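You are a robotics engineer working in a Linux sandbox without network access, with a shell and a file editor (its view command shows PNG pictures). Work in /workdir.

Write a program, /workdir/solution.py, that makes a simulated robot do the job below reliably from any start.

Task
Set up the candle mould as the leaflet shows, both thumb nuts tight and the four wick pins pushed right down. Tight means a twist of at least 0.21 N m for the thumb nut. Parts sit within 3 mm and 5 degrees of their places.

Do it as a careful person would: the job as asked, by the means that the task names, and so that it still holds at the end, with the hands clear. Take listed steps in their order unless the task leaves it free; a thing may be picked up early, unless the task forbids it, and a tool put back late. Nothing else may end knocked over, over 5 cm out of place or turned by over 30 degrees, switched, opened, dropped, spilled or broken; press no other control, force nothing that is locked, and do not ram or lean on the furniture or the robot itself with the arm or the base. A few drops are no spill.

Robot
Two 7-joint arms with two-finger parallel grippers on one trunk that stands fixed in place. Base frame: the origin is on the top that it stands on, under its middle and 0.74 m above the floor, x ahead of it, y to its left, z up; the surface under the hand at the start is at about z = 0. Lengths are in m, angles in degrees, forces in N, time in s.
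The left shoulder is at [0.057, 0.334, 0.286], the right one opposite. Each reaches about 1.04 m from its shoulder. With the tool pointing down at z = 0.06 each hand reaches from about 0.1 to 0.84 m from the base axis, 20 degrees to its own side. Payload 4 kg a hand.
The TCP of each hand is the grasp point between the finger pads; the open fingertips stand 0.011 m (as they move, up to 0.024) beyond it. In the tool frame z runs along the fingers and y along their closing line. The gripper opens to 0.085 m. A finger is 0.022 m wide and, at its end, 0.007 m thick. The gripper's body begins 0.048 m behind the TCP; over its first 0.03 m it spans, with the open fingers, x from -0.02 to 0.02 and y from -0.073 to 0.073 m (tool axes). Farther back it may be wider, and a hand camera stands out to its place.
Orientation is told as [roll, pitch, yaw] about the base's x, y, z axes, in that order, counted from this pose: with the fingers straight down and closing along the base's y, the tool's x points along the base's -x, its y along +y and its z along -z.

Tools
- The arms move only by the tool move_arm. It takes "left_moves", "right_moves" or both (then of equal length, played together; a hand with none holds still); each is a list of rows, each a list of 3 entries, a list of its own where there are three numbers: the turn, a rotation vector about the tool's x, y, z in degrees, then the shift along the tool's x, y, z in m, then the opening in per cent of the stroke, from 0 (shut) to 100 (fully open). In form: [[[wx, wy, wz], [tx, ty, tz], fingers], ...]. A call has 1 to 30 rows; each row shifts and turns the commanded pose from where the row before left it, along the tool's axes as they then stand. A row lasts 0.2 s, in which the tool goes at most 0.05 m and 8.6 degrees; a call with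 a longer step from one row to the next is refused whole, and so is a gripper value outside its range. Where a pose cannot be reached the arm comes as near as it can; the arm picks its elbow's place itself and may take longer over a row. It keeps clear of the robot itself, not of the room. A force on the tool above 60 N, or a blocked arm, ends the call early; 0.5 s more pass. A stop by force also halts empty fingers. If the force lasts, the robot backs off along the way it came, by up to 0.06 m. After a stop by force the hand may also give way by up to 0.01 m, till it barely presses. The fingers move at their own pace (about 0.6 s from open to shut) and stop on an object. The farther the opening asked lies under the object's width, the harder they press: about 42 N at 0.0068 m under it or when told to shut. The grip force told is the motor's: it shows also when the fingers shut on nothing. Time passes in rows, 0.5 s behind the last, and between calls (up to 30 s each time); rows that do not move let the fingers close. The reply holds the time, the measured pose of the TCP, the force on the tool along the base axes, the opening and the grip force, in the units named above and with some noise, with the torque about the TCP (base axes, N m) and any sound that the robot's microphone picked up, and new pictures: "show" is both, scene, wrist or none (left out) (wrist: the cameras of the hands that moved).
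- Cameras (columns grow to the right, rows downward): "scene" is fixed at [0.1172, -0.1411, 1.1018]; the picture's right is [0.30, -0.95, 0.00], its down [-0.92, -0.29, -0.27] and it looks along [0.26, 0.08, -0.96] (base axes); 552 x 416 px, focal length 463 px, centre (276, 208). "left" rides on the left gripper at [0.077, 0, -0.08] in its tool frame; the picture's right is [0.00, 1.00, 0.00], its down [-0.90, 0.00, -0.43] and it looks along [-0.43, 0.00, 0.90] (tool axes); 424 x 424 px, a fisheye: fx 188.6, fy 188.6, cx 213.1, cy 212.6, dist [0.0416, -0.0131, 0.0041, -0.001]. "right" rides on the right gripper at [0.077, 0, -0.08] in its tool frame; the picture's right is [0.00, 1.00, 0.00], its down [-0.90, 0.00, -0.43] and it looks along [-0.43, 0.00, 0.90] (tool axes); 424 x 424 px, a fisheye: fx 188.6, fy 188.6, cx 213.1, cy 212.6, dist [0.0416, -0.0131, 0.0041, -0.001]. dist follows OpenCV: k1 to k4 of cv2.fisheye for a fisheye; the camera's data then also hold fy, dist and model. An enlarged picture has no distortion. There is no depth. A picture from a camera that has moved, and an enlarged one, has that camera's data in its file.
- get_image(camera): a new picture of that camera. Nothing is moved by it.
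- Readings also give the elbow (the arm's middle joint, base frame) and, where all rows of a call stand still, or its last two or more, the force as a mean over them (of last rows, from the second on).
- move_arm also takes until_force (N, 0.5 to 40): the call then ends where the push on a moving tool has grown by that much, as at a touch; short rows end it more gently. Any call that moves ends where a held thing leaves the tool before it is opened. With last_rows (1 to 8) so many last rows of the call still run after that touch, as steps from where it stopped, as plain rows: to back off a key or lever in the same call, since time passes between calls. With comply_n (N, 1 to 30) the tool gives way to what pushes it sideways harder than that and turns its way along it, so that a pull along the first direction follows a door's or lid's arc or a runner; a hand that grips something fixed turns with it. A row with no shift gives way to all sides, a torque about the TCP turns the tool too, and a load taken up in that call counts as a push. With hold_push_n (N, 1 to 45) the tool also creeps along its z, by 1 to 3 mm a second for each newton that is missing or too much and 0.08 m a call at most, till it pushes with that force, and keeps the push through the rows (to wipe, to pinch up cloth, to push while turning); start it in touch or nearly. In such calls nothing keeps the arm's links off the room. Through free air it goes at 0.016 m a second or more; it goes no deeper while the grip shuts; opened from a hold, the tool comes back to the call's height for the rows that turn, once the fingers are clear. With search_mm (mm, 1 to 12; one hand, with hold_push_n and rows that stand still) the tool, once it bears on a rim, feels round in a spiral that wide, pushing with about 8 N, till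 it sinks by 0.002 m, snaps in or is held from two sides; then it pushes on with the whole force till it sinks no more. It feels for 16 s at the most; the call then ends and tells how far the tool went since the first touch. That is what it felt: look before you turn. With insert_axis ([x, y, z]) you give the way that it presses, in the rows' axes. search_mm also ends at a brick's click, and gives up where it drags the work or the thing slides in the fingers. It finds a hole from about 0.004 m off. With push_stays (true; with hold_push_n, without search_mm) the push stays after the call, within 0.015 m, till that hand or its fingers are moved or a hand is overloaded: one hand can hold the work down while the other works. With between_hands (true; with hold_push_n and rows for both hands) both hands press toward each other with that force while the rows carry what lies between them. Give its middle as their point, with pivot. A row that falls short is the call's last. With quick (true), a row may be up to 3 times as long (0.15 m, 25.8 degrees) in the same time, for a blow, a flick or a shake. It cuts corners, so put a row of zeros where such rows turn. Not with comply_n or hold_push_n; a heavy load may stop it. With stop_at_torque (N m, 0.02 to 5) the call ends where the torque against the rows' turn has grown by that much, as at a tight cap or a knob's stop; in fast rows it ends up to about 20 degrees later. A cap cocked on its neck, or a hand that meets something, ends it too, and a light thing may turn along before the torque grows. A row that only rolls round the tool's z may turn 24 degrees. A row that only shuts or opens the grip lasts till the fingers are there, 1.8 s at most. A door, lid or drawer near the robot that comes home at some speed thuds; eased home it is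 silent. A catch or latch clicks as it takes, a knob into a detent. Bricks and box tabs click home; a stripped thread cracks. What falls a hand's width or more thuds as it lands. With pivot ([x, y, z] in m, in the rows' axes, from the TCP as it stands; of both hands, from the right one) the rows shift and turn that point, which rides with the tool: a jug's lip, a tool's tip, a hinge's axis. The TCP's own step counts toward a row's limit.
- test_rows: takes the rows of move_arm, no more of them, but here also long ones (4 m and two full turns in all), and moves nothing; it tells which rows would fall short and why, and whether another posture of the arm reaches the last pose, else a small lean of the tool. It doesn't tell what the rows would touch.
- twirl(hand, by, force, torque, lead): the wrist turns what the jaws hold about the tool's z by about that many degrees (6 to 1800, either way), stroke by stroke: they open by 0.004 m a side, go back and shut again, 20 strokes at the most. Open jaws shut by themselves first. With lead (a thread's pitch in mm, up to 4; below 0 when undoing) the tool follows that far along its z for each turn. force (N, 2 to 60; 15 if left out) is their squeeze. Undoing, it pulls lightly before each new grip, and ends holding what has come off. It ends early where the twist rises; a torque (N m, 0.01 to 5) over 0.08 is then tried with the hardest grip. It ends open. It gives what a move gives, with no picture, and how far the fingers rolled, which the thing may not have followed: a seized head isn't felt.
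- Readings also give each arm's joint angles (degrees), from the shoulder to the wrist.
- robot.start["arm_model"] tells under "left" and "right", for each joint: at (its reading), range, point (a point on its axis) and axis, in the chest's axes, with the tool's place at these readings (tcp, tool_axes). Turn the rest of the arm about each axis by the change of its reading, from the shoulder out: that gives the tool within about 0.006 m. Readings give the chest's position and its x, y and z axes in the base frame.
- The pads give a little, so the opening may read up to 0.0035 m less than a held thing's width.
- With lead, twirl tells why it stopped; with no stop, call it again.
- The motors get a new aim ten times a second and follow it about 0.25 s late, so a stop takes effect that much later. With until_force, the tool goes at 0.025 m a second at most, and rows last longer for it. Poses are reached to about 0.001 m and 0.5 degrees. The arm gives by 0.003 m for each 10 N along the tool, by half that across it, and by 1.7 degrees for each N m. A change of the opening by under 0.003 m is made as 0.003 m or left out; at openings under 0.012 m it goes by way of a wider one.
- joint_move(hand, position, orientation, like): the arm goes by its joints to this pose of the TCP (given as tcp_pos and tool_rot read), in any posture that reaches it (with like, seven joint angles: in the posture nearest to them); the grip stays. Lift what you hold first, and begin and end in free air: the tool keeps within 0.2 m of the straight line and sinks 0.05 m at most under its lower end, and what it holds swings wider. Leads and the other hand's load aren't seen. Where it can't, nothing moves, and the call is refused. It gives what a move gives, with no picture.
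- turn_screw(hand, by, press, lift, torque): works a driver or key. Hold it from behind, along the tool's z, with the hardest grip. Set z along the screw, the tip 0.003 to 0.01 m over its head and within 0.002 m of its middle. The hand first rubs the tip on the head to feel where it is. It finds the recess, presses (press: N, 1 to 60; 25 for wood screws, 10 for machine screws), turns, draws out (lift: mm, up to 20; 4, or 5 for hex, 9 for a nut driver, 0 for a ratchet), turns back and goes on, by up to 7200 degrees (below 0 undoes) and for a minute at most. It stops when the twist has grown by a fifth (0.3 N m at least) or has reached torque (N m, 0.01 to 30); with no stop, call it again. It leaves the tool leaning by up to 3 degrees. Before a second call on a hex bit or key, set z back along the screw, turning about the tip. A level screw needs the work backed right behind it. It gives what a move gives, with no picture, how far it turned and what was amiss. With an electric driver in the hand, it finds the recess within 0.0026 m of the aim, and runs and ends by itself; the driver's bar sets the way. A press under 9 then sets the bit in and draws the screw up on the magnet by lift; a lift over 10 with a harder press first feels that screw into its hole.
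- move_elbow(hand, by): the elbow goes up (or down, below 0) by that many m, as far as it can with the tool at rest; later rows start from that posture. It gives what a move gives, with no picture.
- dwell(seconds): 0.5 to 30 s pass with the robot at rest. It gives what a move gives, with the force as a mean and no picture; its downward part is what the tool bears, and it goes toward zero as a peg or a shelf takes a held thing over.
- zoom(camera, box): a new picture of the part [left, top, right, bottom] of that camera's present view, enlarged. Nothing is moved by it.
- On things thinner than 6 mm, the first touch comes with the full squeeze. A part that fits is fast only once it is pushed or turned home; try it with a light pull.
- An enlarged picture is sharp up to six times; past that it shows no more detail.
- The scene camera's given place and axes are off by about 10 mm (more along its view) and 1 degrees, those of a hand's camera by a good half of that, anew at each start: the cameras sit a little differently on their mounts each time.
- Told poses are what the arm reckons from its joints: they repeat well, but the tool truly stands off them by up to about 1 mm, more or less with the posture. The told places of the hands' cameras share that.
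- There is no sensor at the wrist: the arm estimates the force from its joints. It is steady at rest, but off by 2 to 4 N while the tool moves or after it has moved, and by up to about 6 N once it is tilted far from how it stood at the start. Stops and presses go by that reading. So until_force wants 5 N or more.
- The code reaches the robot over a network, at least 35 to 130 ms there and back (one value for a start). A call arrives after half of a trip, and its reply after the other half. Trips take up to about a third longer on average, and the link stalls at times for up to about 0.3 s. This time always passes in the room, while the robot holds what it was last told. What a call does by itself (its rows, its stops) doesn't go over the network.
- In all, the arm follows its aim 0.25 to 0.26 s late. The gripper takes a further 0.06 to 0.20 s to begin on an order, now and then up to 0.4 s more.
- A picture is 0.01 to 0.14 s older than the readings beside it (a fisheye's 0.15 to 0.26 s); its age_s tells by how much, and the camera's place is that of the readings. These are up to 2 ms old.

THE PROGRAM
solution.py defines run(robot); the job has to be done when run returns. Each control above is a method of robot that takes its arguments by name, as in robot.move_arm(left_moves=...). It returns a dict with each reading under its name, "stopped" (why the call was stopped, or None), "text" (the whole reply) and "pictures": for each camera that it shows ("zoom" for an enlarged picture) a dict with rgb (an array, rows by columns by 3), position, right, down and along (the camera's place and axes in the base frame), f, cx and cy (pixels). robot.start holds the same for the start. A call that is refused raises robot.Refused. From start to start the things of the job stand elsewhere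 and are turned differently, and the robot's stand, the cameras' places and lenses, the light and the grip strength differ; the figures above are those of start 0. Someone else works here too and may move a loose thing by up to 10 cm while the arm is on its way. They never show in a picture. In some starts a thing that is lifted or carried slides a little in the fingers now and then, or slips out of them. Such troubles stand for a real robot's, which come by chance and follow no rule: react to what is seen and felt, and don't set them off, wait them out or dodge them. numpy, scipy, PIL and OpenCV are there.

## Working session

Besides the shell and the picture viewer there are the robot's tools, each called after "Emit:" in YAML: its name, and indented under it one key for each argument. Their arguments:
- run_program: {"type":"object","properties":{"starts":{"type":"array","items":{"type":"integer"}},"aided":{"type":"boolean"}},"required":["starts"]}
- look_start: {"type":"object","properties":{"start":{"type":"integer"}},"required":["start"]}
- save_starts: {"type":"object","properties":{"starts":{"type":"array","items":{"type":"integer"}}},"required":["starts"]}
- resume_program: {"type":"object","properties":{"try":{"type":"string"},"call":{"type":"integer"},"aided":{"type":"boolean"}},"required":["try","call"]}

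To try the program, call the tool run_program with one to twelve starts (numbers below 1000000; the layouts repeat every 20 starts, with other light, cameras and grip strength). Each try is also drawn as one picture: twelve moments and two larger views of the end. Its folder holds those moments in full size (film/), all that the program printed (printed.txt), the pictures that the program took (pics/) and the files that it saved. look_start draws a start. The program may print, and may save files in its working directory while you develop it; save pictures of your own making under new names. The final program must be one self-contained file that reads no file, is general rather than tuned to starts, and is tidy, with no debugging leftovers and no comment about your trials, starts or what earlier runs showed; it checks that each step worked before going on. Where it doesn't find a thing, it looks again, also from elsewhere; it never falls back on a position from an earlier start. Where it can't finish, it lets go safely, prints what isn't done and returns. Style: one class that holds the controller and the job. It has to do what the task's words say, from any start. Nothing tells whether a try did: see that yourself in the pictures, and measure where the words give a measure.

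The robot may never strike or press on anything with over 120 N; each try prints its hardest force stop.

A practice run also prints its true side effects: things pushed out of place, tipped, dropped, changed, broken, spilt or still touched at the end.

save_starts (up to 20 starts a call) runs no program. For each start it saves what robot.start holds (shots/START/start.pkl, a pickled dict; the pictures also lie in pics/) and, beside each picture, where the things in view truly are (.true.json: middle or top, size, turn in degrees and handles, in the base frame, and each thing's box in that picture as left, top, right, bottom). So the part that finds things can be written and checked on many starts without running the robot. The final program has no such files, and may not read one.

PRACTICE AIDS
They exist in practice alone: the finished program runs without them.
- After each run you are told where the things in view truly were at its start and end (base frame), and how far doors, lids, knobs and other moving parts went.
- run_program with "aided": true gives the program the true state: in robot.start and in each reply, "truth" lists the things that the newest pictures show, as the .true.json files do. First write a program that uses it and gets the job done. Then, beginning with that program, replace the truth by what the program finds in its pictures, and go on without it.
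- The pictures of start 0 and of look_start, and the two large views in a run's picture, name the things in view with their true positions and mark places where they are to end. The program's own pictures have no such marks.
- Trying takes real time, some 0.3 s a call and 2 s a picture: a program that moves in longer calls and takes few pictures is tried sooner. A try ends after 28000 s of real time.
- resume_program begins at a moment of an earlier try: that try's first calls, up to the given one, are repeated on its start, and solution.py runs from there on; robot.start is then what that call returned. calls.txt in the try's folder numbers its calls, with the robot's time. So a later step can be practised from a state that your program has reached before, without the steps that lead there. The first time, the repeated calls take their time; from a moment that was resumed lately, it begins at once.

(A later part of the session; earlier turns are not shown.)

```bash
cd /workdir && cat src/a_vision.py src/b1_map.py
```

```text
"""Sets up the candle mould: plugs, tubes, plate, spacers, bar, thumb nuts, wick pins.

Parts are found in the hand cameras' pictures and measured by fitting their edges.
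Every move is planned against a height map of the table. Poses are 4 x 4 matrices
in metres; the shapes of the parts and of the hand are given in millimetres.
"""
from contextlib import contextmanager, suppress
from functools import lru_cache
from itertools import product
from types import SimpleNamespace as Bag

import cv2
import numpy as np
from numpy.linalg import inv, norm
from scipy.spatial import cKDTree
from scipy.spatial.transform import Rotation

MM = 0.001
DEG = np.pi / 180
UNITS = np.repeat([MM, DEG], 3)


# ---------------------------------------------------------------- geometry

def turn(vector):
    return Rotation.from_rotvec(vector).as_matrix()


def twist(rotation):
    return Rotation.from_matrix(rotation[:3, :3]).as_rotvec()


def frame(rotation=np.eye(3), place=(0, 0, 0)):
    pose = np.eye(4)
    pose[:3, :3], pose[:3, 3] = rotation, place
    return pose


def shift(x=0.0, y=0.0, z=0.0):
    return frame(place=(x, y, z))


def spin(yaw=0.0, tilt=0.0, roll=0.0):
    return frame(Rotation.from_euler('xyz', [roll, tilt, yaw], degrees=True).as_matrix())


def apply(pose, points):
    return np.asarray(points) @ pose[:3, :3].T + pose[:3, 3]


def unit(vectors):
    return vectors / (norm(vectors, axis=-1, keepdims=True) + 1e-12)


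def lean(pose):
    """Angle between the pose's z axis and the vertical, in degrees."""
    return float(np.arccos(np.clip(pose[2, 2], -1, 1)) / DEG)


def heading(pose):
    """Turn of the pose's x axis about the vertical, in degrees."""
    return np.arctan2(pose[1, 0], pose[0, 0]) / DEG


def apart(one, other):
    """Level distance between two poses."""
    return norm(one[:2, 3] - other[:2, 3])


def at_height(pose, z):
    return shift(z=z - pose[2, 3]) @ pose


DOWN = frame(np.diag([-1.0, 1.0, -1.0]))


# ------------------------------------------------------------------ shapes

def segment(start, end):
    """Points along a straight edge, each with the edge's direction."""
    start, end = np.array(start, float), np.array(end, float)
    count = max(2, int(norm(end - start) / 1.5))
    points = start + np.outer((np.arange(count) + 0.5) / count, end - start)
    return np.hstack([points, np.tile(unit(end - start), (count, 1))])


def circle(x, z, radius):
    angle = np.linspace(0, 2 * np.pi, int(20 + 4 * radius), endpoint=False)
    cos, sin = np.cos(angle), np.sin(angle)
    return np.column_stack([x + radius * cos, radius * sin, z + 0 * cos, -sin, cos, 0 * cos])


def shape(box=None, lathe=None, holes=(), lines=(), faint=()):
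    """A box or a turned body (rows of height and radius) with turned holes along x.

    The body's edges at the faint heights show in a picture only where they are its outline.
    """
    form = Bag(lathe=None, faint=faint, holes=[(x, np.array(rows, float)) for x, rows in holes])
    edges = [segment(*line) for line in lines]
    edges += [circle(x, z, r) for x, rows in holes for z, r in rows]
    if lathe:
        form.lathe = np.array(lathe, float)
        edges += [circle(0, z, r) for z, r in lathe if z not in faint]
        box = (2 * form.lathe[:, 1].max(),) * 2 + (lathe[-1][0],)
    elif box:
        ring = [(x * box[0] / 2, y * box[1] / 2) for x, y in ((-1, -1), (1, -1), (1, 1), (-1, 1))]
        for here, before in zip(ring, ring[-1:] + ring):
            edges += [segment(here + (z,), before + (z,)) for z in (0, box[2])]
            edges.append(segment(here + (0,), here + (box[2],)))
    form.size = np.array(box or (0, 0, 0), float)
    form.bounds = form.size * [[-0.5, -0.5, 0], [0.5, 0.5, 1]]
    form.edges, form.reach = edges, norm(np.vstack(edges)[:, :3], axis=1).max()
    return form


def corners(form, pose):
    box = np.stack(np.meshgrid(*form.bounds.T), -1).reshape(-1, 3)
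    return apply(pose, box * MM)


def upside_down(kind):
    """The move that puts a part's top where its foot was."""
    return shift(z=SHAPES[kind].size[2] * MM) @ spin(0, 180)


def solid(form, points):
    """Tells which points, all within the shape's bounds, lie in its material."""
    x, y, z = np.moveaxis(points, -1, 0)
    full = (z > 0.05) & (z < form.size[2] - 0.05)
    if form.lathe is not None:
        full &= np.hypot(x, y) < np.interp(z, *form.lathe.T) - 0.1
    for middle, rows in form.holes:
        full &= (np.hypot(x - middle, y) > np.interp(z, *rows.T) + 0.1) | (z < rows[0, 0])
    return full


def pierce(bounds, pose, points, eye):
    """Where the rays from the points to the eye enter and leave each box."""
    back = inv(pose)
    start = apply(back, points) / MM
    ray = apply(back, eye) / MM - start
    reach, ray = norm(ray, axis=1), unit(ray) + 1e-9
    steps = (bounds[..., None, :] - start) / ray
    near = np.maximum(steps.min(-3).max(-1), 0.4)
    far = np.minimum(steps.max(-3).min(-1), reach)
    return start, ray, near, far


def hides(form, pose, points, eye):
    start, ray, near, far = pierce(form.bounds, pose, points, eye)
    hit = far > near
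    steps = near[hit, None] + np.outer((far - near)[hit], np.linspace(0, 1, 32) ** 1.5)
    hit[hit] = solid(form, start[hit, None] + ray[hit, None] * steps[..., None]).any(1)
    return hit


def silhouette(form, eye):
    """The side lines and faint edges of a turned body as seen from the eye (in the shape's frame)."""
    if form.lathe is None:
        return []
    lines, runs = [], np.diff(form.lathe, axis=0, prepend=0)
    for (z0, r0), (z1, r1), before, after in zip(form.lathe, form.lathe[1:], runs, runs[1:]):
        ratio = (r0 + (r1 - r0) * (eye[2] - z0) / (z1 - z0)) / (norm(eye[:2]) + 1e-9)
        if z1 - z0 > 2 and abs(ratio) < 0.95:
            for angle in np.arctan2(eye[1], eye[0]) + np.arccos(ratio) * np.array([-1, 1]):
                cos, sin = np.cos(angle), np.sin(angle)
                lines.append(segment((r0 * cos, r0 * sin, z0), (r1 * cos, r1 * sin, z1)))
        if z0 in form.faint:
            ring = circle(0, z0, r0)
            facing = [(ring[:, :2] @ eye[:2] / r0 - r0) * up - (eye[2] - z0) * out for up, out in (before, after)]
            lines.append(ring[np.prod(facing, axis=0) < 0])
    return lines


CELLS = (-90, -30, 30, 90)
RODS = (-137.5, 137.5)
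LONG = ('plate', 'bar')
REVERSIBLE = ('tube', 'spacer')
PIN_HEAD = 0.1455
SHAPES = {
    'base': shape((320, 85, 20), holes=[(x, [(12, 20.5), (18, 20.5), (20, 22.4)]) for x in CELLS]),
    'rod': shape(lathe=[(0, 4), (145.3, 4), (146.5, 2.9)]),
    'plug': shape(lathe=[(0, 18.8), (1.2, 20), (14, 20), (14.01, 16.5), (21.8, 16.7), (26, 14.3)],
                  faint=(0, 1.2, 21.8), holes=[(0, [(0, 2.1), (13, 1.8), (26, 12.2)])]),
    'tube': shape(lathe=[(0, 20), (90, 20)], holes=[(0, [(0, 17), (89.2, 17)])]),
    'plate': shape((305, 54, 13), holes=[(x, [(7.7, 15.8), (13, 20.9)]) for x in CELLS]
                   + [(x, [(11, 4.4), (13, 6.35)]) for x in RODS]),
    'spacer': shape(lathe=[(0, 10), (20, 10)], holes=[(0, [(19, 4.5), (20, 5.5)])]),
    'bar': shape((305, 20, 10), holes=[(x, [(6.5, 1.9), (10, 5.25)]) for x in CELLS]
                 + [(x, [(8, 4.5), (10, 6.5)]) for x in RODS]),
    'nut': shape(lathe=[(0, 8), (4, 8), (4.01, 15), (16, 15)], holes=[(0, [(4, 4.2), (16, 4.2)])]),
    'pin': shape(lathe=[(0, 1.5), (136, 1.5), (136.01, 6.8), (154.5, 6.8)]),
}


# ---------------------------------------------------------------- the hand

def fingertip(width):
    """How far the fingertips stand beyond the TCP at this opening (mm)."""
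    return np.sqrt(57.5 ** 2 - (width / 2 - 5.6) ** 2) - 33


def finger_pads(width):
    """The edges of the finger pads that the hand's own camera sees."""
    end = fingertip(width) + 0.4
    root = end - 37.4
    lines = []
    for side in (-1, 1):
        face, seam, back = (side * (width / 2 + depth) for depth in (0.05, 1.6, 6.68))
        lines += [((11, y, root + 1), (11, y, end - 6)) for y in (face, seam, back)]
        lines += [((-11, face, root + 1), (-11, face, end - 6)), ((11, seam, root), (11, back, root)),
                  ((10, face, root), (-10, face, root)), ((5, face, end), (-5, face, end))]
    return shape(lines=lines)


def finger_boxes(width):
    """Boxes round the fingers, their links and the front of the gripper's body."""
    end, half = fingertip(width), width / 2
    rows = [(11, half, half + 7, end - 38, end), (11.5, half + 7, half + 13, end - 38, end - 6)]
    levels = np.linspace(end - 38, -66, 5)
    outer = np.linspace(half + 32, 62 + width / 7, 5)
    inner = np.linspace(half, 0, 5)
    rows += [(19.5, inner[k + 1], outer[k + 1], levels[k + 1], levels[k]) for k in range(4)]
    rows += [(19.5, 0, outer[-1], -95, -66), (20, 0, 38, -80, -48)]
    return np.array([[[-x, min(side * a, side * b), z0], [x, max(side * a, side * b), z1]]
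                     for x, a, b, z0, z1 in rows for side in (-1, 1)])


@lru_cache(maxsize=32)
def hand_points(width):
    """Points on the hand's outside, in metres in the tool frame."""
    others = [[[-55, -19, -120], [-30, 19, -79]], [[30, -20, -125], [99, 20, -79]],
              [[-45, -46, -165], [80, 46, -138]]]
    points = []
    for low, high in list(finger_boxes(width)) + others:
        axes = [np.linspace(a, b, int((b - a) / 5) + 2) for a, b in zip(low, high)]
        grid = np.stack(np.meshgrid(*axes), -1).reshape(-1, 3)
        points.append(grid[((grid == low) | (grid == high)).any(1)])
    for z in np.arange(-80, -360, -8):
        radius = np.interp(-z, [80, 100, 165, 170, 280, 300], [30, 38, 38, 46, 46, 52])
        points += [circle(0, z, r)[::4, :3] for r in (radius, radius - 6)]
    return np.vstack(points) * MM


# ------------------------------------------------------------------ vision

def camera_pose(picture):
    left, _, right = np.linalg.svd(np.column_stack([picture['right'], picture['down'], picture['along']]))
    return frame(left @ right, picture['position'])


def make_view(picture, pose):
    """A picture, taken from this pose, with its colour gradients and their noise."""
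    smooth = cv2.GaussianBlur(picture['rgb'].astype(np.float32), (0, 0), 1.0)
    gx, gy = (cv2.Sobel(smooth, cv2.CV_32F, *order, scale=16) for order in ((1, 0), (0, 1)))
    noise = max(32.0, float(np.median(np.sqrt((gx ** 2 + gy ** 2).sum(2)))))
    return Bag(pose=pose, f=picture['f'], centre=np.array([picture['cx'], picture['cy']]) - 0.5, dist=None,
               rgb=np.uint8(smooth), gx=np.int16(gx), gy=np.int16(gy), noise=noise)


def project(view, points):
    ray = (points - view.pose[:3, 3]) @ view.pose[:3, :3]
    if view.dist is None:
        return view.centre + view.f * ray[..., :2] / np.maximum(ray[..., 2:], 1e-4)
    angle = np.arctan2(norm(ray[..., :2], axis=-1), ray[..., 2])
    radius = view.f * angle * np.polyval([*view.dist[::-1], 1], angle ** 2)
    return view.centre + unit(ray[..., :2]) * radius[..., None]


def sample(image, pixels):
    flat = pixels.reshape(-1, 2).astype(np.float32)
    table = np.pad(flat, ((0, 512 - len(flat) % 512), (0, 0))).reshape(-1, 512, 2)
    values = cv2.remap(image, table, None, cv2.INTER_LINEAR).reshape((-1,) + image.shape[2:])
    return values[:len(flat)].reshape(pixels.shape[:-1] + image.shape[2:])


def in_sight(view, points, screens=()):
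    """Tells which points lie in the picture and are hidden by neither hand nor screens."""
    eye, pixels = view.pose[:3, 3], project(view, points)
    seen = ((pixels > 3) & (pixels < np.array(view.rgb.shape[1::-1]) - 4)).all(1)
    if view.boxes is not None:
        _, _, near, far = pierce(view.boxes, view.tool, points[seen], eye)
        seen[seen] = (far < near).all(0)
    for form, pose in screens:
        seen[seen] = ~hides(form, pose, points[seen], eye)
    return seen


def sight(view, parts, pivot, screens=()):
    """The edge points that the parts should show in the view; a fit moves them about pivot."""
    eye, rows = view.pose[:3, 3], []
    for form, pose in parts:
        for edge in form.edges + silhouette(form, apply(inv(pose), eye) / MM):
            rows.append(np.column_stack([apply(pose, edge[:, :3] * MM), edge[:, 3:] @ pose[:3, :3].T,
                                         np.full(len(edge), len(rows))]))
    rows = np.vstack(rows)
    cells = np.column_stack([project(view, rows[:, :3]) // 4, rows[:, 6]])
    rows = rows[np.unique(cells, axis=0, return_index=True)[1]]
    rows = rows[abs((unit(eye - rows[:, :3]) * rows[:, 3:6]).sum(1)) < 0.98]
    rows = rows[in_sight(view, rows[:, :3], [*parts, *screens])]
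    back = inv(pivot)
    found = Bag(view=view, pivot=pivot, points=apply(back, rows[:, :3]), along=rows[:, 3:6] @ back[:3, :3].T)
    if len(rows) > 8:
        pixels, normal, _ = edge_pixels(found, np.eye(4))
        near = cKDTree(pixels).query(pixels, 8)[1]
        gap = abs(((pixels[near] - pixels[:, None]) * normal[:, None]).sum(2))
        parallel = abs((normal[near] * normal[:, None]).sum(2)) > 0.9
        close = norm(pixels[near] - pixels[:, None], axis=2) < 8
        clear = ~(close & parallel & (gap < 3) & (rows[near, 6] != rows[:, None, 6])).any(1)
        found.points, found.along = found.points[clear], found.along[clear]
    return found


def edge_pixels(seen, change):
    """Pixels, edge normals and the pixels' derivatives by a further shift and turn."""
    pose = seen.pivot @ change
    points = apply(pose, seen.points)
    pixels = project(seen.view, points)
    by_shift = np.stack([(project(seen.view, points + 1e-5 * axis) - pixels) / 1e-5
                         for axis in pose[:3, :3].T], -1)
    along = unit(np.einsum('nij,nj->ni', by_shift, seen.along))
    slope = np.concatenate([by_shift, np.cross(seen.points[:, None], by_shift)], -1)
    return pixels, along[:, ::-1] * [-1, 1], slope


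def find_edges(view, pixels, normal, reach):
    """Offset along each normal to the likeliest edge within reach, and its weight."""
    half = int(np.ceil(reach)) + 1
    steps = np.arange(-half, half + 1.0)
    along = normal[:, ::-1] * [1, -1]
    probes = (pixels[:, None, None] + steps[:, None, None] * normal[:, None, None]
              + np.array([[-1.5], [0], [1.5]]) * along[:, None, None])
    gx, gy = sample(view.gx, probes).mean(2), sample(view.gy, probes).mean(2)
    across, lengthwise = (norm(gx * way[:, None, :1] + gy * way[:, None, 1:], axis=2)
                          for way in (normal, along))
    before, here, after = across[:, :-2], across[:, 1:-1], across[:, 2:]
    peak = (here >= before) & (here > after) & (here > 1.6 * view.noise) & (here > 2 * lengthwise[:, 1:-1])
    best = (peak * np.sqrt(here) * np.exp(-2 * (steps[1:-1] / half) ** 2)).argmax(1)
    before, here, after, peak = (a[np.arange(len(best)), best] for a in (before, here, after, peak))
    fine = np.clip(0.5 * (before - after) / (before - 2 * here + after - 1e-9), -0.5, 0.5)
    return steps[1:-1][best] + fine, peak * here ** 2 / (here ** 2 + (3 * view.noise) ** 2)


def edge_field(view, blur):
    """The directions of the picture's sharp edges as double-angle vectors of length 0 to 1."""
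    gx, gy = (g - cv2.GaussianBlur(g, (0, 0), 5) for g in (np.float32(view.gx), np.float32(view.gy)))
    xx, yy, xy = (np.einsum('ijk,ijk->ij', a, b) for a, b in ((gx, gx), (gy, gy), (gx, gy)))
    energy = cv2.dilate(xx + yy, np.ones((5, 5))) + (2 * view.noise) ** 2
    return cv2.GaussianBlur(np.dstack([(xx - yy) / energy, 2 * xy / energy]), (0, 0), blur)


def search(sights, spans, steps):
    """Tries a grid of shifts and turns; returns the one whose edges agree best."""
    axes = [np.arange(-round(span / step), round(span / step) + 1) * step for span, step in zip(spans, steps)]
    grid = np.stack(np.meshgrid(*axes), -1).reshape(-1, 6).astype(np.float32)
    score = -1e-3 * norm(grid / steps, axis=1)
    for seen in sights:
        if len(seen.points):
            pixels, normal, slope = (np.float32(a[::len(a) // 160 + 1]) for a in edge_pixels(seen, np.eye(4)))
            blur = max(0.5, 0.5 * np.median(abs(slope[..., :3]).max((1, 2))) * steps[0])
            probes = pixels + (grid @ slope.reshape(-1, 6).T).reshape(len(grid), -1, 2)
            doubled = np.column_stack([normal[:, 0] ** 2 - normal[:, 1] ** 2, 2 * normal.prod(1)])
            score += sample(edge_field(seen.view, blur), probes).reshape(len(grid), -1) @ doubled.ravel()
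    best = grid[score.argmax()]
    return frame(turn(best[3:]), best[:3])


def fit(sights, sigmas, offset=np.eye(4), reaches=(1.5, 1.0, 0.6, 0.6)):
    """Robust fit of the edges. The pivot already lies by offset from where it was expected."""
    sights = [seen for seen in sights if len(seen.points)]
    change, prior = np.eye(4), np.asarray(sigmas, float) ** -2
    if not sights:
        return Bag(change=change, match=0.0, count=0)
    for reach in reaches:
        rows = []
        for seen in sights:
            pixels, normal, slope = edge_pixels(seen, change)
            span = max(2.0, reach * MM * np.median(norm(slope[..., :3], axis=2)))
            rows.append(np.column_stack([np.einsum('ni,nij->nj', normal, slope),
                                         *find_edges(seen.view, pixels, normal, span),
                                         np.full(len(pixels), span / 4)]))
        rows = np.vstack(rows)
        slope, (gap, weight, scale) = rows[:, :6], rows[:, 6:].T
        moved = np.concatenate([(offset @ change)[:3, 3], twist(offset @ change)])
        step = np.zeros(6)
        for widen in (3, 2, 1, 1, 1, 1):
            trust = weight / (1 + ((gap - slope @ step) / (scale * widen)) ** 2) / 4
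            step = np.linalg.solve(slope.T @ (slope * trust[:, None]) + np.diag(prior),
                                   slope.T @ (trust * gap) - prior * moved)
        change = change @ frame(turn(step[3:]), step[:3])
    good = (weight > 0) & (abs(gap - slope @ step) < 2 * scale)
    return Bag(change=change, match=good.mean(), count=int(good.sum()))


def measure(views, parts, pivot, sigmas, spans=None, screens=()):
    """Where the rigid group of parts, given in the pivot's frame, really is.

    sigmas and spans hold three shifts in mm and three turns in degrees along the pivot's axes.
    """
    def sights(pose):
        return [sight(view, [(form, pose @ place) for form, place in parts], pose, screens) for view in views]

    offset = np.eye(4)
    if spans is not None:
        size = max(max(norm(place[:3, 3]) / MM, form.reach) for form, place in parts)
        steps = max(1.0, max(spans[:3]) / 14) * np.array([1, 1, 2] + [1 / max(size, 20) / DEG] * 3)
        while (2 * np.rint(spans / steps) + 1).prod() > 30000:
            steps *= 1.1
        offset = search(sights(pivot), np.array(spans) * UNITS, steps * UNITS)
    result = fit(sights(pivot @ offset), np.array(sigmas) * UNITS, offset)
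    result.pose = pivot @ offset @ result.change
    return result


def pin_swing(views, head):
    """By how many degrees a held pin has swung about its head (given in the tool frame),
    told from how far the two flanks of its shaft reach in most of the views."""
    swings = np.linspace(-14, 14, 141)
    tips = np.array([apply(head @ spin(0, swing), (0, 0, -PIN_HEAD)) for swing in swings])
    outward = np.argsort(norm(np.subtract(*(project(views[0], apply(views[0].tool, points))
                                            for points in (tips, head[:3, 3]))), axis=1))
    across = np.add.outer(np.arange(-3, 3.1, 0.3), (-2.5, -0.9, 0.9, 2.5)) * MM
    probes = tips[outward, None, None] + across[..., None] * head[:3, 1]
    shades = np.array([sample(np.float32(view.rgb), project(view, apply(view.tool, probes))) for view in views])
    flanks = np.median(norm(shades[..., ::2, :] - shades[..., 1::2, :], axis=-1).min(-1), axis=0)
    score = np.cumsum(np.log(cv2.dilate(flanks, np.ones((1, 3))) / 10 + 1e-3).clip(-1, 0.5), axis=0)
    return swings[outward[score.max(1).argmax()]]


# ------------------------------------------------------------- the workplace

MAP_CORNER, MAP_STEP, MAP_SIZE = np.array([-0.45, -1.0]), 0.002, (750, 1050)


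def map_cells(points):
    """Row and column of the height map under each point."""
    cells = np.rint((points[..., :2] - MAP_CORNER) / MAP_STEP).astype(int)
    return np.clip(cells, 0, np.array(MAP_SIZE) - 1)


def raise_map(heights, points, top):
    """Raises the map to top within the points' outline."""
    cells = map_cells(points)
    low, high = cells.min(0), cells.max(0) + 1
    mask = np.zeros(high - low, np.uint8)
    cv2.fillConvexPoly(mask, cv2.convexHull((cells - low)[:, ::-1].astype(np.int32)), 1)
    patch = heights[low[0]:high[0], low[1]:high[1]]
    np.maximum(patch, mask * np.float32(top), out=patch)


def body_points(form, pose):
    """Points along a shape's edges."""
    return apply(pose, np.vstack(form.edges)[::2, :3] * MM)


def widen(heights, margin):
    """The map with every obstacle grown by margin (mm), or shrunk if that is below 0."""
    size = 2 * round(abs(margin) * MM / MAP_STEP) + 1
    disc = np.uint8(np.hypot(*np.indices((size, size)) - size // 2) <= size // 2 + 0.3)
    return (cv2.dilate if margin > 0 else cv2.erode)(heights, disc)


def is_clear(heights, points):
    return bool((points[:, 2] > heights[tuple(map_cells(points).T)] - MM / 2).all())
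```

```bash
cd /workdir && cat src/b2_survey.py
```

```text
# -------------------------------------------------------------- the survey

# What marks a part from above: a colour, the height at which it shows, the size of the patch that
# has it (length and width, or inner and outer radius) and the height of its foot, all in mm; then
# the patch's full contrast with its border.
LOOKS = {
    'base': Bag(colour='dark', height=20, face=(320, 85), foot=0, full=0.3),
    'plate': Bag(colour='blue', height=20, face=(305, 54), foot=7, full=0.14),
    'bar': Bag(colour='yellow', height=20, face=(305, 20), foot=12, full=0.14),
    'pin': Bag(colour='dark', height=154, face=(0, 6), foot=6, full=0.45),
    'tube': Bag(colour='dark', height=90, face=(0, 15), foot=0, full=0.9),
    'plug': Bag(colour='red', height=18, face=(0, 19), foot=0, full=0.18),
    'nut': Bag(colour='yellow', height=15, face=(0, 14), foot=0, full=0.14),
    'spacer': Bag(colour='light', height=20, face=(5, 10), foot=0, full=0.4),
}
LEAST_TINTS = {'plug': 0.12, 'spacer': 0.13, 'nut': 0.1, 'pin': 0.56}
MAP_POINTS = np.dstack([*(np.indices(MAP_SIZE) * MAP_STEP + MAP_CORNER[:, None, None]), np.zeros(MAP_SIZE)])
BALL = unit(np.delete(np.indices((3, 3, 3)).reshape(3, -1).T - 1.0, 13, axis=0))


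def fill_outline(mask, pixels):
    cv2.fillConvexPoly(mask, cv2.convexHull(np.rint(pixels).astype(np.int32)), 1)


def map_pixels(view):
    """Where each cell of the map lies in the picture."""
    return cv2.resize(np.float32(project(view, MAP_POINTS[2::5, 2::5])), MAP_SIZE[::-1])


def around(pose, radius):
    """The cells of the map within radius (m) of the pose."""
    return np.hypot(MAP_POINTS[..., 0] - pose[0, 3], MAP_POINTS[..., 1] - pose[1, 3]) < radius


def tints(rgb):
    """How much of each colour the pixels have; they are given as shares of the table's colour."""
    red, green, blue = np.moveaxis(rgb, -1, 0)
    total = red + green + blue + 0.1
    light = np.log(total / 3)
    return dict(red=(red - 2 * green + blue) / total, yellow=(green - blue) / total,
                blue=(blue - red) / total, light=light, dark=-light)


def make_chart(whole, tiles, limbs):
    """All that the camera sees from one place past its hand and the limbs, laid out on the map."""
    hidden = np.zeros(whole.rgb.shape[:2], np.uint8)
    for box in whole.boxes:
        fill_outline(hidden, project(whole, corners(Bag(bounds=box), whole.tool)))
    for centre in limbs:
        if apply(inv(whole.pose), centre)[2] > 0.06:
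            fill_outline(hidden, project(whole, centre + BALL * 0.05))
    pixels = map_pixels(whole)
    seen = (sample(cv2.dilate(hidden, np.ones((7, 7))), pixels) == 0) \
        & (norm(pixels - whole.centre, axis=2) < 0.98 * whole.centre.min())
    rgb = sample(np.float32(whole.rgb), pixels)
    rgb /= np.median(rgb[seen & around(whole.pose, 0.4)], axis=0)
    for tile in sorted(tiles, key=lambda tile: tile.f):
        pixels = map_pixels(tile)
        inside = seen & ((pixels > 1) & (pixels < len(tile.rgb) - 2)).all(2)
        if inside.any():
            patch = sample(np.float32(tile.rgb), pixels[inside])
            rgb[inside] = patch * np.median(rgb[inside] / (patch + 1), axis=0)
    return Bag(eye=whole.pose[:3, 3], whole=whole, tiles=tiles, seen=seen.astype(np.uint8), colours=tints(rgb))


def raised(chart, image, height):
    """A chart's image as it falls on the level plane at this height (m)."""
    scale = 1 - height / chart.eye[2]
    row, column = (chart.eye[:2] - MAP_CORNER) / MAP_STEP * (1 - scale)
    return cv2.warpAffine(image, np.array([[scale, 0, column], [0, scale, row]]), MAP_SIZE[::-1])


def on_chart(chart, points):
    """Column and row at which the chart shows each point."""
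    drop = chart.eye[2] / np.maximum(chart.eye[2] - points[..., 2:], 0.05)
    return ((chart.eye + (points - chart.eye) * drop)[..., 1::-1] - MAP_CORNER[::-1]) / MAP_STEP


def past_outlines(chart, outlines):
    """Where the chart shows something other than the outlined bodies."""
    known = np.zeros(MAP_SIZE, np.uint8)
    for points in outlines:
        fill_outline(known, on_chart(chart, points))
    return (cv2.dilate(known, np.ones((7, 7))) == 0) & (cv2.erode(chart.seen, np.ones((7, 7))) > 0)


def coloured(chart):
    return np.max([cv2.blur(chart.colours[colour], (3, 3)) for colour in ('red', 'yellow', 'blue')], axis=0) > 0.07


def round_candidates(charts, kind):
    """The places that best show the part's patch of colour, in two charts if possible."""
    look = LOOKS[kind]
    (inner, outer), height = look.face, look.height * MM
    x, y = (np.indices((23, 23)) - 11) * MAP_STEP / MM
    radius, sector = np.hypot(x, y), np.arctan2(y, x) // (np.pi / 2) % 4
    masks = [(radius >= inner) & (radius <= outer)] + [radius < inner - 1] * (inner > 0)
    masks += [(radius >= outer + 2) & (radius <= outer + 6) & (sector == k) for k in range(4)]
    scores = []
    for chart in charts:
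        image = raised(chart, chart.colours[look.colour].clip(-1, 1), height)
        face, *rest = (cv2.filter2D(image, -1, np.float32(mask / mask.sum())) for mask in masks)
        contrast = face - (np.max(rest, axis=0) + np.mean(rest, axis=0)) / 2
        seen = cv2.erode(raised(chart, chart.seen, height), np.ones((outer + 7,) * 2))
        scores.append(cv2.dilate(contrast.clip(0) * seen, np.ones((3, 3))))
    second, best = np.sort(scores, axis=0)[-2:]
    score, found = cv2.blur(0.3 * best + 0.7 * second, (3, 3)), []
    while len(found) < 12 and score.max() > look.full / 3:
        cell = np.unravel_index(score.argmax(), MAP_SIZE)
        found.append(Bag(kind=kind, pose=shift(*MAP_POINTS[cell][:2], height), contrast=score[cell]))
        cv2.circle(score, (int(cell[1]), int(cell[0])), outer + 3, 0, -1)
    return found


def long_candidates(charts, kind):
    """The places and turns that best show the part's strip of colour."""
    look, height, step, side = LOOKS[kind], LOOKS[kind].height * MM, 4 * MM, 480
    seen = [raised(chart, chart.seen, height) for chart in charts]
    images = [raised(chart, chart.colours[look.colour], height) for chart in charts]
    count = np.sum(seen, axis=0)
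    image = (np.multiply(images, seen).sum(0) / np.maximum(count, 1)).clip(0, 3 * look.full) * (count > 1)
    image = cv2.blur(np.float32(np.dstack([image, count < 2])), (3, 3))
    length, width = (int(size * MM / step) // 2 for size in look.face)
    found = []
    for yaw in range(0, 180, 2):
        grid = shift(x=0.3) @ spin(yaw) @ shift(-side * step / 2, -side * step / 2)
        to_map = np.column_stack([grid[:2, :2] * step, grid[:2, 3] - MAP_CORNER]) / MAP_STEP
        turned, unseen = cv2.split(cv2.warpAffine(image, to_map[::-1], (side, side), borderValue=(0, 1),
                                                  flags=cv2.INTER_LINEAR | cv2.WARP_INVERSE_MAP))
        flank, end = cv2.blur(turned + unseen, (2 * length + 1, 3)), cv2.blur(turned + unseen, (7, 2 * width + 1))
        border = [np.roll(flank, way * (width + 2), 0) for way in (-1, 1)]
        border += [np.roll(end, way * (length + 4), 1) for way in (-1, 1)]
        score = (cv2.blur(turned, (2 * length + 1, 2 * width + 1))
                 - (np.max(border, axis=0) + np.mean(border, axis=0)) / 2)
        score[cv2.blur(unseen, (2 * length + 1, 2 * width + 1), borderType=cv2.BORDER_REPLICATE) > 0.1] = 0
        y, x = np.unravel_index(score.argmax(), score.shape)
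        found.append(Bag(kind=kind, pose=grid @ shift(x * step, y * step), contrast=score[y, x]))
    found.sort(key=lambda thing: -thing.contrast)
    return [thing for k, thing in enumerate(found) if thing.contrast > look.full / 3
            and all(apart(thing.pose, other.pose) > 0.08 for other in found[:k])][:3]


def group(kind):
    """The shapes that make up a thing, in its own frame."""
    rods = [(SHAPES['rod'], shift(x * MM, 0, 0.02)) for x in RODS] * (kind == 'base')
    return [(SHAPES[kind], np.eye(4))] + rods


def hub(thing):
    """A level frame at the middle of where the thing is gripped."""
    middle = PIN_HEAD if thing.kind == 'pin' else SHAPES[thing.kind].size[2] / 2 * MM
    return shift(*apply(thing.pose, (0, 0, middle)))


def bodies(things):
    return [(form, thing.pose @ place) for thing in things for form, place in group(thing.kind)]


def underside(kind, pose):
    """Height of the part's lowest point."""
    form = SHAPES[kind]
    if form.lathe is None:
        return corners(form, pose)[:, 2].min()
    return pose[2, 3] + (form.lathe @ (pose[2, 2], -np.sin(lean(pose) * DEG))).min() * MM


def confirm(charts, thing, parts, screens):
    """Fits a candidate's edges in the nearest charts; sets its pose and the evidence for it."""
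    look, long = LOOKS[thing.kind], SHAPES[thing.kind].lathe is None
    thing.pose = at_height(thing.pose, look.foot * MM)
    spots = apply(at_height(thing.pose, look.height * MM), np.outer((0, -0.1, 0.1) if long else (0,), (1, 0, 0)))
    sigmas = {'plate': (8, 8, 6, 8, 2, 5), 'bar': (8, 8, 2, 1, 1, 5),
              'base': (8, 8, 0.3, 0.002, 0.002, 5)}.get(thing.kind, (5, 5, 0.3, 0.1, 0.1, 0.01))
    fits = []
    for chart in sorted(charts, key=lambda chart: norm(chart.eye - spots[0])):
        tiles = [tile for tile in chart.tiles if in_sight(tile, spots).any()]
        shown = raised(chart, chart.seen, look.height * MM)[tuple(map_cells(spots).T)].any()
        if tiles and shown and len(fits) < 3:
            tiles.sort(key=lambda tile: abs(project(tile, spots) - len(tile.rgb) / 2).max())
            found = thing
            for spans in ((28, 14, 0, 0, 0, 10), (5, 4, 0, 0, 0, 1.5)) if long else ((6, 6, 0, 0, 0, 0),):
                found = measure(tiles[:3 if long else 1], parts, found.pose, sigmas, spans, screens)
            fits.append(found)
    fits = sorted([found for found in fits if found.count >= 8], key=lambda found: -found.match)[:2]
    fits = [found for found in fits if apart(found.pose, fits[0].pose) < 0.007]
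    if fits:
        pose = frame(fits[0].pose[:3, :3], np.mean([found.pose[:3, 3] for found in fits], axis=0))
        thing.pose = shift(z=max(0, -underside(thing.kind, pose))) @ pose
    thing.match = np.mean([found.match for found in fits]) if fits else 0.0 if long else 0.5
    thing.evidence = min(1, thing.contrast / look.full) + thing.match
    return thing


def overlaps(thing, other):
    """Tells whether the thing's middle lies within the other one's outline."""
    place = apply(inv(other.pose), thing.pose[:3, 3])[:2] / MM
    return bool((abs(place) < SHAPES[other.kind].size[:2] / 2 + 4).all())


def in_rack(pin, pins):
    """Tells whether another pin stands beside this one at the rack's pitch."""
    return any(abs(apart(pin.pose, other.pose) - 0.039) < 0.006 for other in pins)


def find_things(charts, kind, count, known=()):
    """Up to count things of this kind that stand or lie as they are laid out, apart from the known ones."""
    finder = long_candidates if SHAPES[kind].lathe is None else round_candidates
    candidates = [confirm(charts, thing, group(kind), bodies(known)) for thing in finder(charts, kind)
                  if not any(overlaps(thing, other) for other in known)]
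    found = []
    for thing in candidates:
        thing.askew = False
        if kind == 'pin' and not in_rack(thing, [other for other in [*candidates, *known] if other.kind == kind]):
            thing.evidence -= 0.5
    for thing in sorted(candidates, key=lambda thing: -thing.evidence):
        if thing.evidence > (1.7 if kind == 'nut' else 1.2) and not any(overlaps(thing, other) for other in found):
            found.append(thing)
    return found[:count]


def tipped(kind, slopes, step):
    """Poses of a turned part that touches the table, tipped by the slopes, at turns of step degrees."""
    poses = [spin(yaw, slope) for slope in slopes
             for yaw in range(0, 180 if kind in REVERSIBLE and slope == 90 else 360, step)]
    return [shift(z=-underside(kind, pose)) @ pose for pose in poses]


def lying_poses(kind, step):
    return tipped(kind, {'plug': (90, 112), 'pin': (87.8,)}.get(kind, (90,)), step)


def is_racked(thing):
    return thing.kind == 'pin' and not thing.askew and lean(thing.pose) < 20


def leeway(thing):
    """By how much a turned part's height (mm), its two tilts and its turn may differ from what is known."""
    tilt = 8 if thing.askew else 2 if is_racked(thing) else 0.1
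    return 5 if thing.askew else 0.3, tilt, tilt, 0.01 + 8 * np.sin(lean(thing.pose) * DEG)


def has_colour(view, thing):
    """Tells whether the view shows the part's colour where the part should be."""
    look, centre = LOOKS[thing.kind], hub(thing)[:3, 3]
    rgb = sample(view.rgb, project(view, centre + BALL * 0.6 * look.face[1] * MM)) / (np.median(view.rgb, (0, 1)) + 1)
    return np.median(tints(rgb)[look.colour]) > LEAST_TINTS.get(thing.kind, -np.inf)


def identify(view, kind, place, floor, screens):
    """The part that the view shows near this place, or None; something may bear it up to the floor's height."""
    def refine(pose, askew, *searches):
        thing = Bag(kind=kind, pose=pose, askew=askew)
        found, sigmas = Bag(pose=hub(thing)), (9, 9, *leeway(thing))
        part = inv(found.pose) @ pose
        for spans in searches:
            found = measure([view], [(SHAPES[kind], part)], found.pose, sigmas, spans and (*spans, sigmas[5]), screens)
        thing.pose, thing.count = found.pose @ part, found.count
        # A rack hides a pin's foot.
        thing.match = (found.match + 0.15 * is_racked(thing)) * has_colour(view, thing)
        return thing

    def start(rest, height):
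        return shift(*(place[:2] - hub(Bag(kind=kind, pose=rest))[:2, 3]), height) @ rest

    rests = [shift(z=LOOKS[kind].foot * MM)] + [upside_down(kind)] * (kind in ('plug', 'nut'))
    rests += lying_poses(kind, 15) * (kind != 'pin')
    fits = [refine(start(rest, 0), False, (28, 28, 0, 0, 0), None) for rest in rests if floor < 0.01]
    if kind != 'pin' and not any(found.match > 0.75 and found.count > 40 for found in fits):
        rests += tipped(kind, (25, 55, 150), 45) * (kind in ('plug', 'nut'))
        rough = [refine(start(rest, floor), True, (28, 28, 0, 0, 0)) for rest in rests]
        rough.sort(key=lambda found: -found.count * found.match)
        fits += [refine(found.pose, True, (3, 3, 10, 12, 12), None, None) for found in rough[:6]]
    fits = [found for found in fits if found.match > 0.6 and found.count > 25 and underside(kind, found.pose) > -0.004]
    return max(fits, key=lambda found: found.count * (1.6 - 0.6 / found.match) * (1 - 0.15 * found.askew), default=None)


def triangulate(views, thing, screens):
    """Refits a roughly known part in the first view, then in all; tells whether they bear it out."""
    form, centre = SHAPES[thing.kind], hub(thing)[:3, 3]
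    for count, spans in ((1, (24, 24, 0, 0, 0, 8)), (3, (2, 2, 36, 0, 24, 0)), (3, (3, 3, 8, 0, 8, 2)), (3, None)):
        ray = unit(centre - views[0].pose[:3, 3])
        side = unit(np.cross(ray, thing.pose[:3, 2]))
        pivot = frame(np.column_stack([np.cross(side, ray), side, ray]), centre)
        part = inv(pivot) @ thing.pose
        sigmas = (9, 9, 9, 8, 8, 8) if count > 1 else (9, 9, 0.3, 0.1, 0.1, 8)
        pivot = measure(views[:count], [(form, part)], pivot, sigmas, spans, screens).pose
        thing.pose, centre = pivot @ part, pivot[:3, 3]
    fits = [measure([view], [(form, part)], pivot, (2, 2, 2, 1, 1, 1), (2, 2, 0, 0, 0, 0), screens) for view in views]
    agree = sum(found.match > 0.5 and found.count > 25 and has_colour(view, thing) for view, found in zip(views, fits))
    return agree > 1 and underside(thing.kind, thing.pose) > -0.006


def blob_places(charts, kind, blobs):
    """For each blob of a part's size, the place in it that most looks like a fallen part of this kind."""
    seen = np.array([raised(chart, chart.seen, 0.012) for chart in charts])
    colour = sum(raised(chart, chart.colours[LOOKS[kind].colour], 0.012) * mask for chart, mask in zip(charts, seen))
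    colour = cv2.blur(np.float32(colour / np.maximum(seen.sum(0), 1)), (7, 7))
    count, labels, sizes, _ = cv2.connectedComponentsWithStats(np.uint8(blobs))
    masks = (labels == k for k in range(1, count) if 40 < sizes[k, cv2.CC_STAT_AREA] < 3000)
    return [shift(*(MAP_POINTS[mask].mean(0) if kind == 'tube' else MAP_POINTS[mask][colour[mask].argmax()]))
            for mask in masks]


def thin_lines(charts, outlines):
    """The ends of thin grey lines that the charts agree on, and how well they do."""
    masks = []
    for chart in charts:
        grey = past_outlines(chart, outlines) & (cv2.dilate(np.uint8(coloured(chart)), np.ones((5, 5))) == 0)
        light = np.float32(chart.colours['light'])
        masks.append(np.uint8(grey & (abs(light - cv2.medianBlur(light, 5)) > 0.035)))
    fields = [cv2.GaussianBlur(np.float32(mask), (0, 0), 1) for mask in masks]
    heights = np.array(list(product(np.arange(0.002, 0.18, 0.005), repeat=2)))[..., None]
    for chart, mask in zip(charts, masks):
        strokes = cv2.HoughLinesP(mask, 1, DEG, 20, None, 24, 3)
        for stroke in () if strokes is None else strokes.reshape(-1, 2, 2):
            ends = MAP_POINTS[stroke[:, 1], stroke[:, 0]]
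            ends = ends + (chart.eye - ends) * heights / chart.eye[2]
            points = np.linspace(ends[:, 0], ends[:, 1], 24)
            shown = [sample(field, on_chart(other, points)).mean(0) for other, field in zip(charts, fields)]
            support = (np.sum(shown, axis=0) - np.max(shown, axis=0)) * (norm(ends[:, 0] - ends[:, 1], axis=1) < 0.15)
            if support.max() > 0.15:
                yield *ends[support.argmax()], support.max()


def fallen_pins(charts, outlines):
    """Poses of the heads of what may be pins: thin lines with a dark end, the likeliest first."""
    darks, found = [np.float32(chart.colours['dark'].clip(0, 1)) for chart in charts], []
    for one, other, support in thin_lines(charts, outlines):
        for foot, way in ((one, unit(other - one)), (other, unit(one - other))):
            path = foot + np.outer(np.arange(norm(other - one) - 0.015, 0.165, 0.002), way)
            shown = [sample(dark, on_chart(chart, path)) for chart, dark in zip(charts, darks)]
            darkness = np.mean(np.minimum(np.array(shown)[:, :-5], np.array(shown)[:, 5:]), axis=0)
            pose = shift(*path[darkness.argmax() + 2]) @ spin(np.arctan2(way[1], way[0]) / DEG, np.arccos(way[2]) / DEG)
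            if darkness.max() > 0.25 and pose[2, 3] > -0.01:
                found.append((support * darkness.max(), pose))
    poses = [pose for _, pose in sorted(found, key=lambda pair: -pair[0])]
    return [pose for k, pose in enumerate(poses) if all(apart(pose, other) > 0.012 for other in poses[:k])]


LEAFLET = shape(lines=[((0, -211, 0), (0, 211, 0)), ((145, -211, 268), (145, 211, 268))]
                + [((0, y, 0), (145, y, 268)) for y in (-211, 211)])
WALL = shape(lines=[((0, -900, 0), (0, 700, 0))])


def find_furniture(charts, pins):
    """The lower edges of the leaflet, which stands beside the pin rack, and of the wall behind it."""
    places = np.array([pin.pose[:2, 3] for pin in pins])
    across = np.linalg.svd(places - places.mean(0))[2][1]
    across *= np.sign(across[0])
    leaflet = shift(*places.mean(0)) @ spin(np.arctan2(across[1], across[0]) / DEG) @ shift(0.09, 0.3)
    views = [chart.whole for chart in charts]
    fits = [Bag(pose=leaflet @ shift(y=side)) for side in (-0.1, 0, 0.1)]
    for spans in ((70, 70, 0, 0, 0, 10), (20, 20, 0, 0, 0, 2)):
        fits = [measure(views, [(LEAFLET, np.eye(4))], found.pose, (30, 30, 0.1, 0.01, 0.01, 3), spans) for found in fits]
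    leaflet = max(fits, key=lambda found: found.match).pose
    wall = leaflet @ shift(x=0.21)
    for spans in ((60, 0, 0, 0, 0, 8), (14, 0, 0, 0, 0, 1)):
        wall = measure(views, [(WALL, np.eye(4))], wall, (30, 0.1, 0.1, 0.01, 0.01, 3), spans).pose
    return leaflet, wall


def clutter_heights(charts, outlines):
    """Heights of everything that all charts show as not being bare table, but for the outlined bodies;
    and where some chart does show bare table."""
    masks = []
    for chart in charts:
        open_view, light = past_outlines(chart, outlines), cv2.blur(chart.colours['light'], (3, 3))
        busy = coloured(chart) | (cv2.morphologyEx(light, cv2.MORPH_GRADIENT, np.ones((3, 3))) > 0.14)
        busy = cv2.morphologyEx(np.uint8(busy & open_view), cv2.MORPH_CLOSE, np.ones((13, 13)))
        busy = cv2.dilate(busy, np.ones((4, 4)))
        masks.append(np.uint8(busy + 64 * (open_view & (busy == 0))))
    heights, standing, bare = np.zeros(MAP_SIZE, np.float32), None, None
    for height in np.arange(0.004, 0.29, 0.008):
        votes = np.array([raised(chart, mask, height) for chart, mask in zip(charts, masks)])
        if standing is None:
            ground = np.uint8((votes.max(0) == 1) & (votes.sum(0) > 1))
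            standing, bare = cv2.morphologyEx(ground, cv2.MORPH_OPEN, np.ones((7, 7))) > 0, votes.max(0) > 1
        standing &= cv2.dilate(np.uint8(votes.max(0) == 1), np.ones((5, 5))) > 0
        heights[standing] = height + 0.004
    return heights, bare
```

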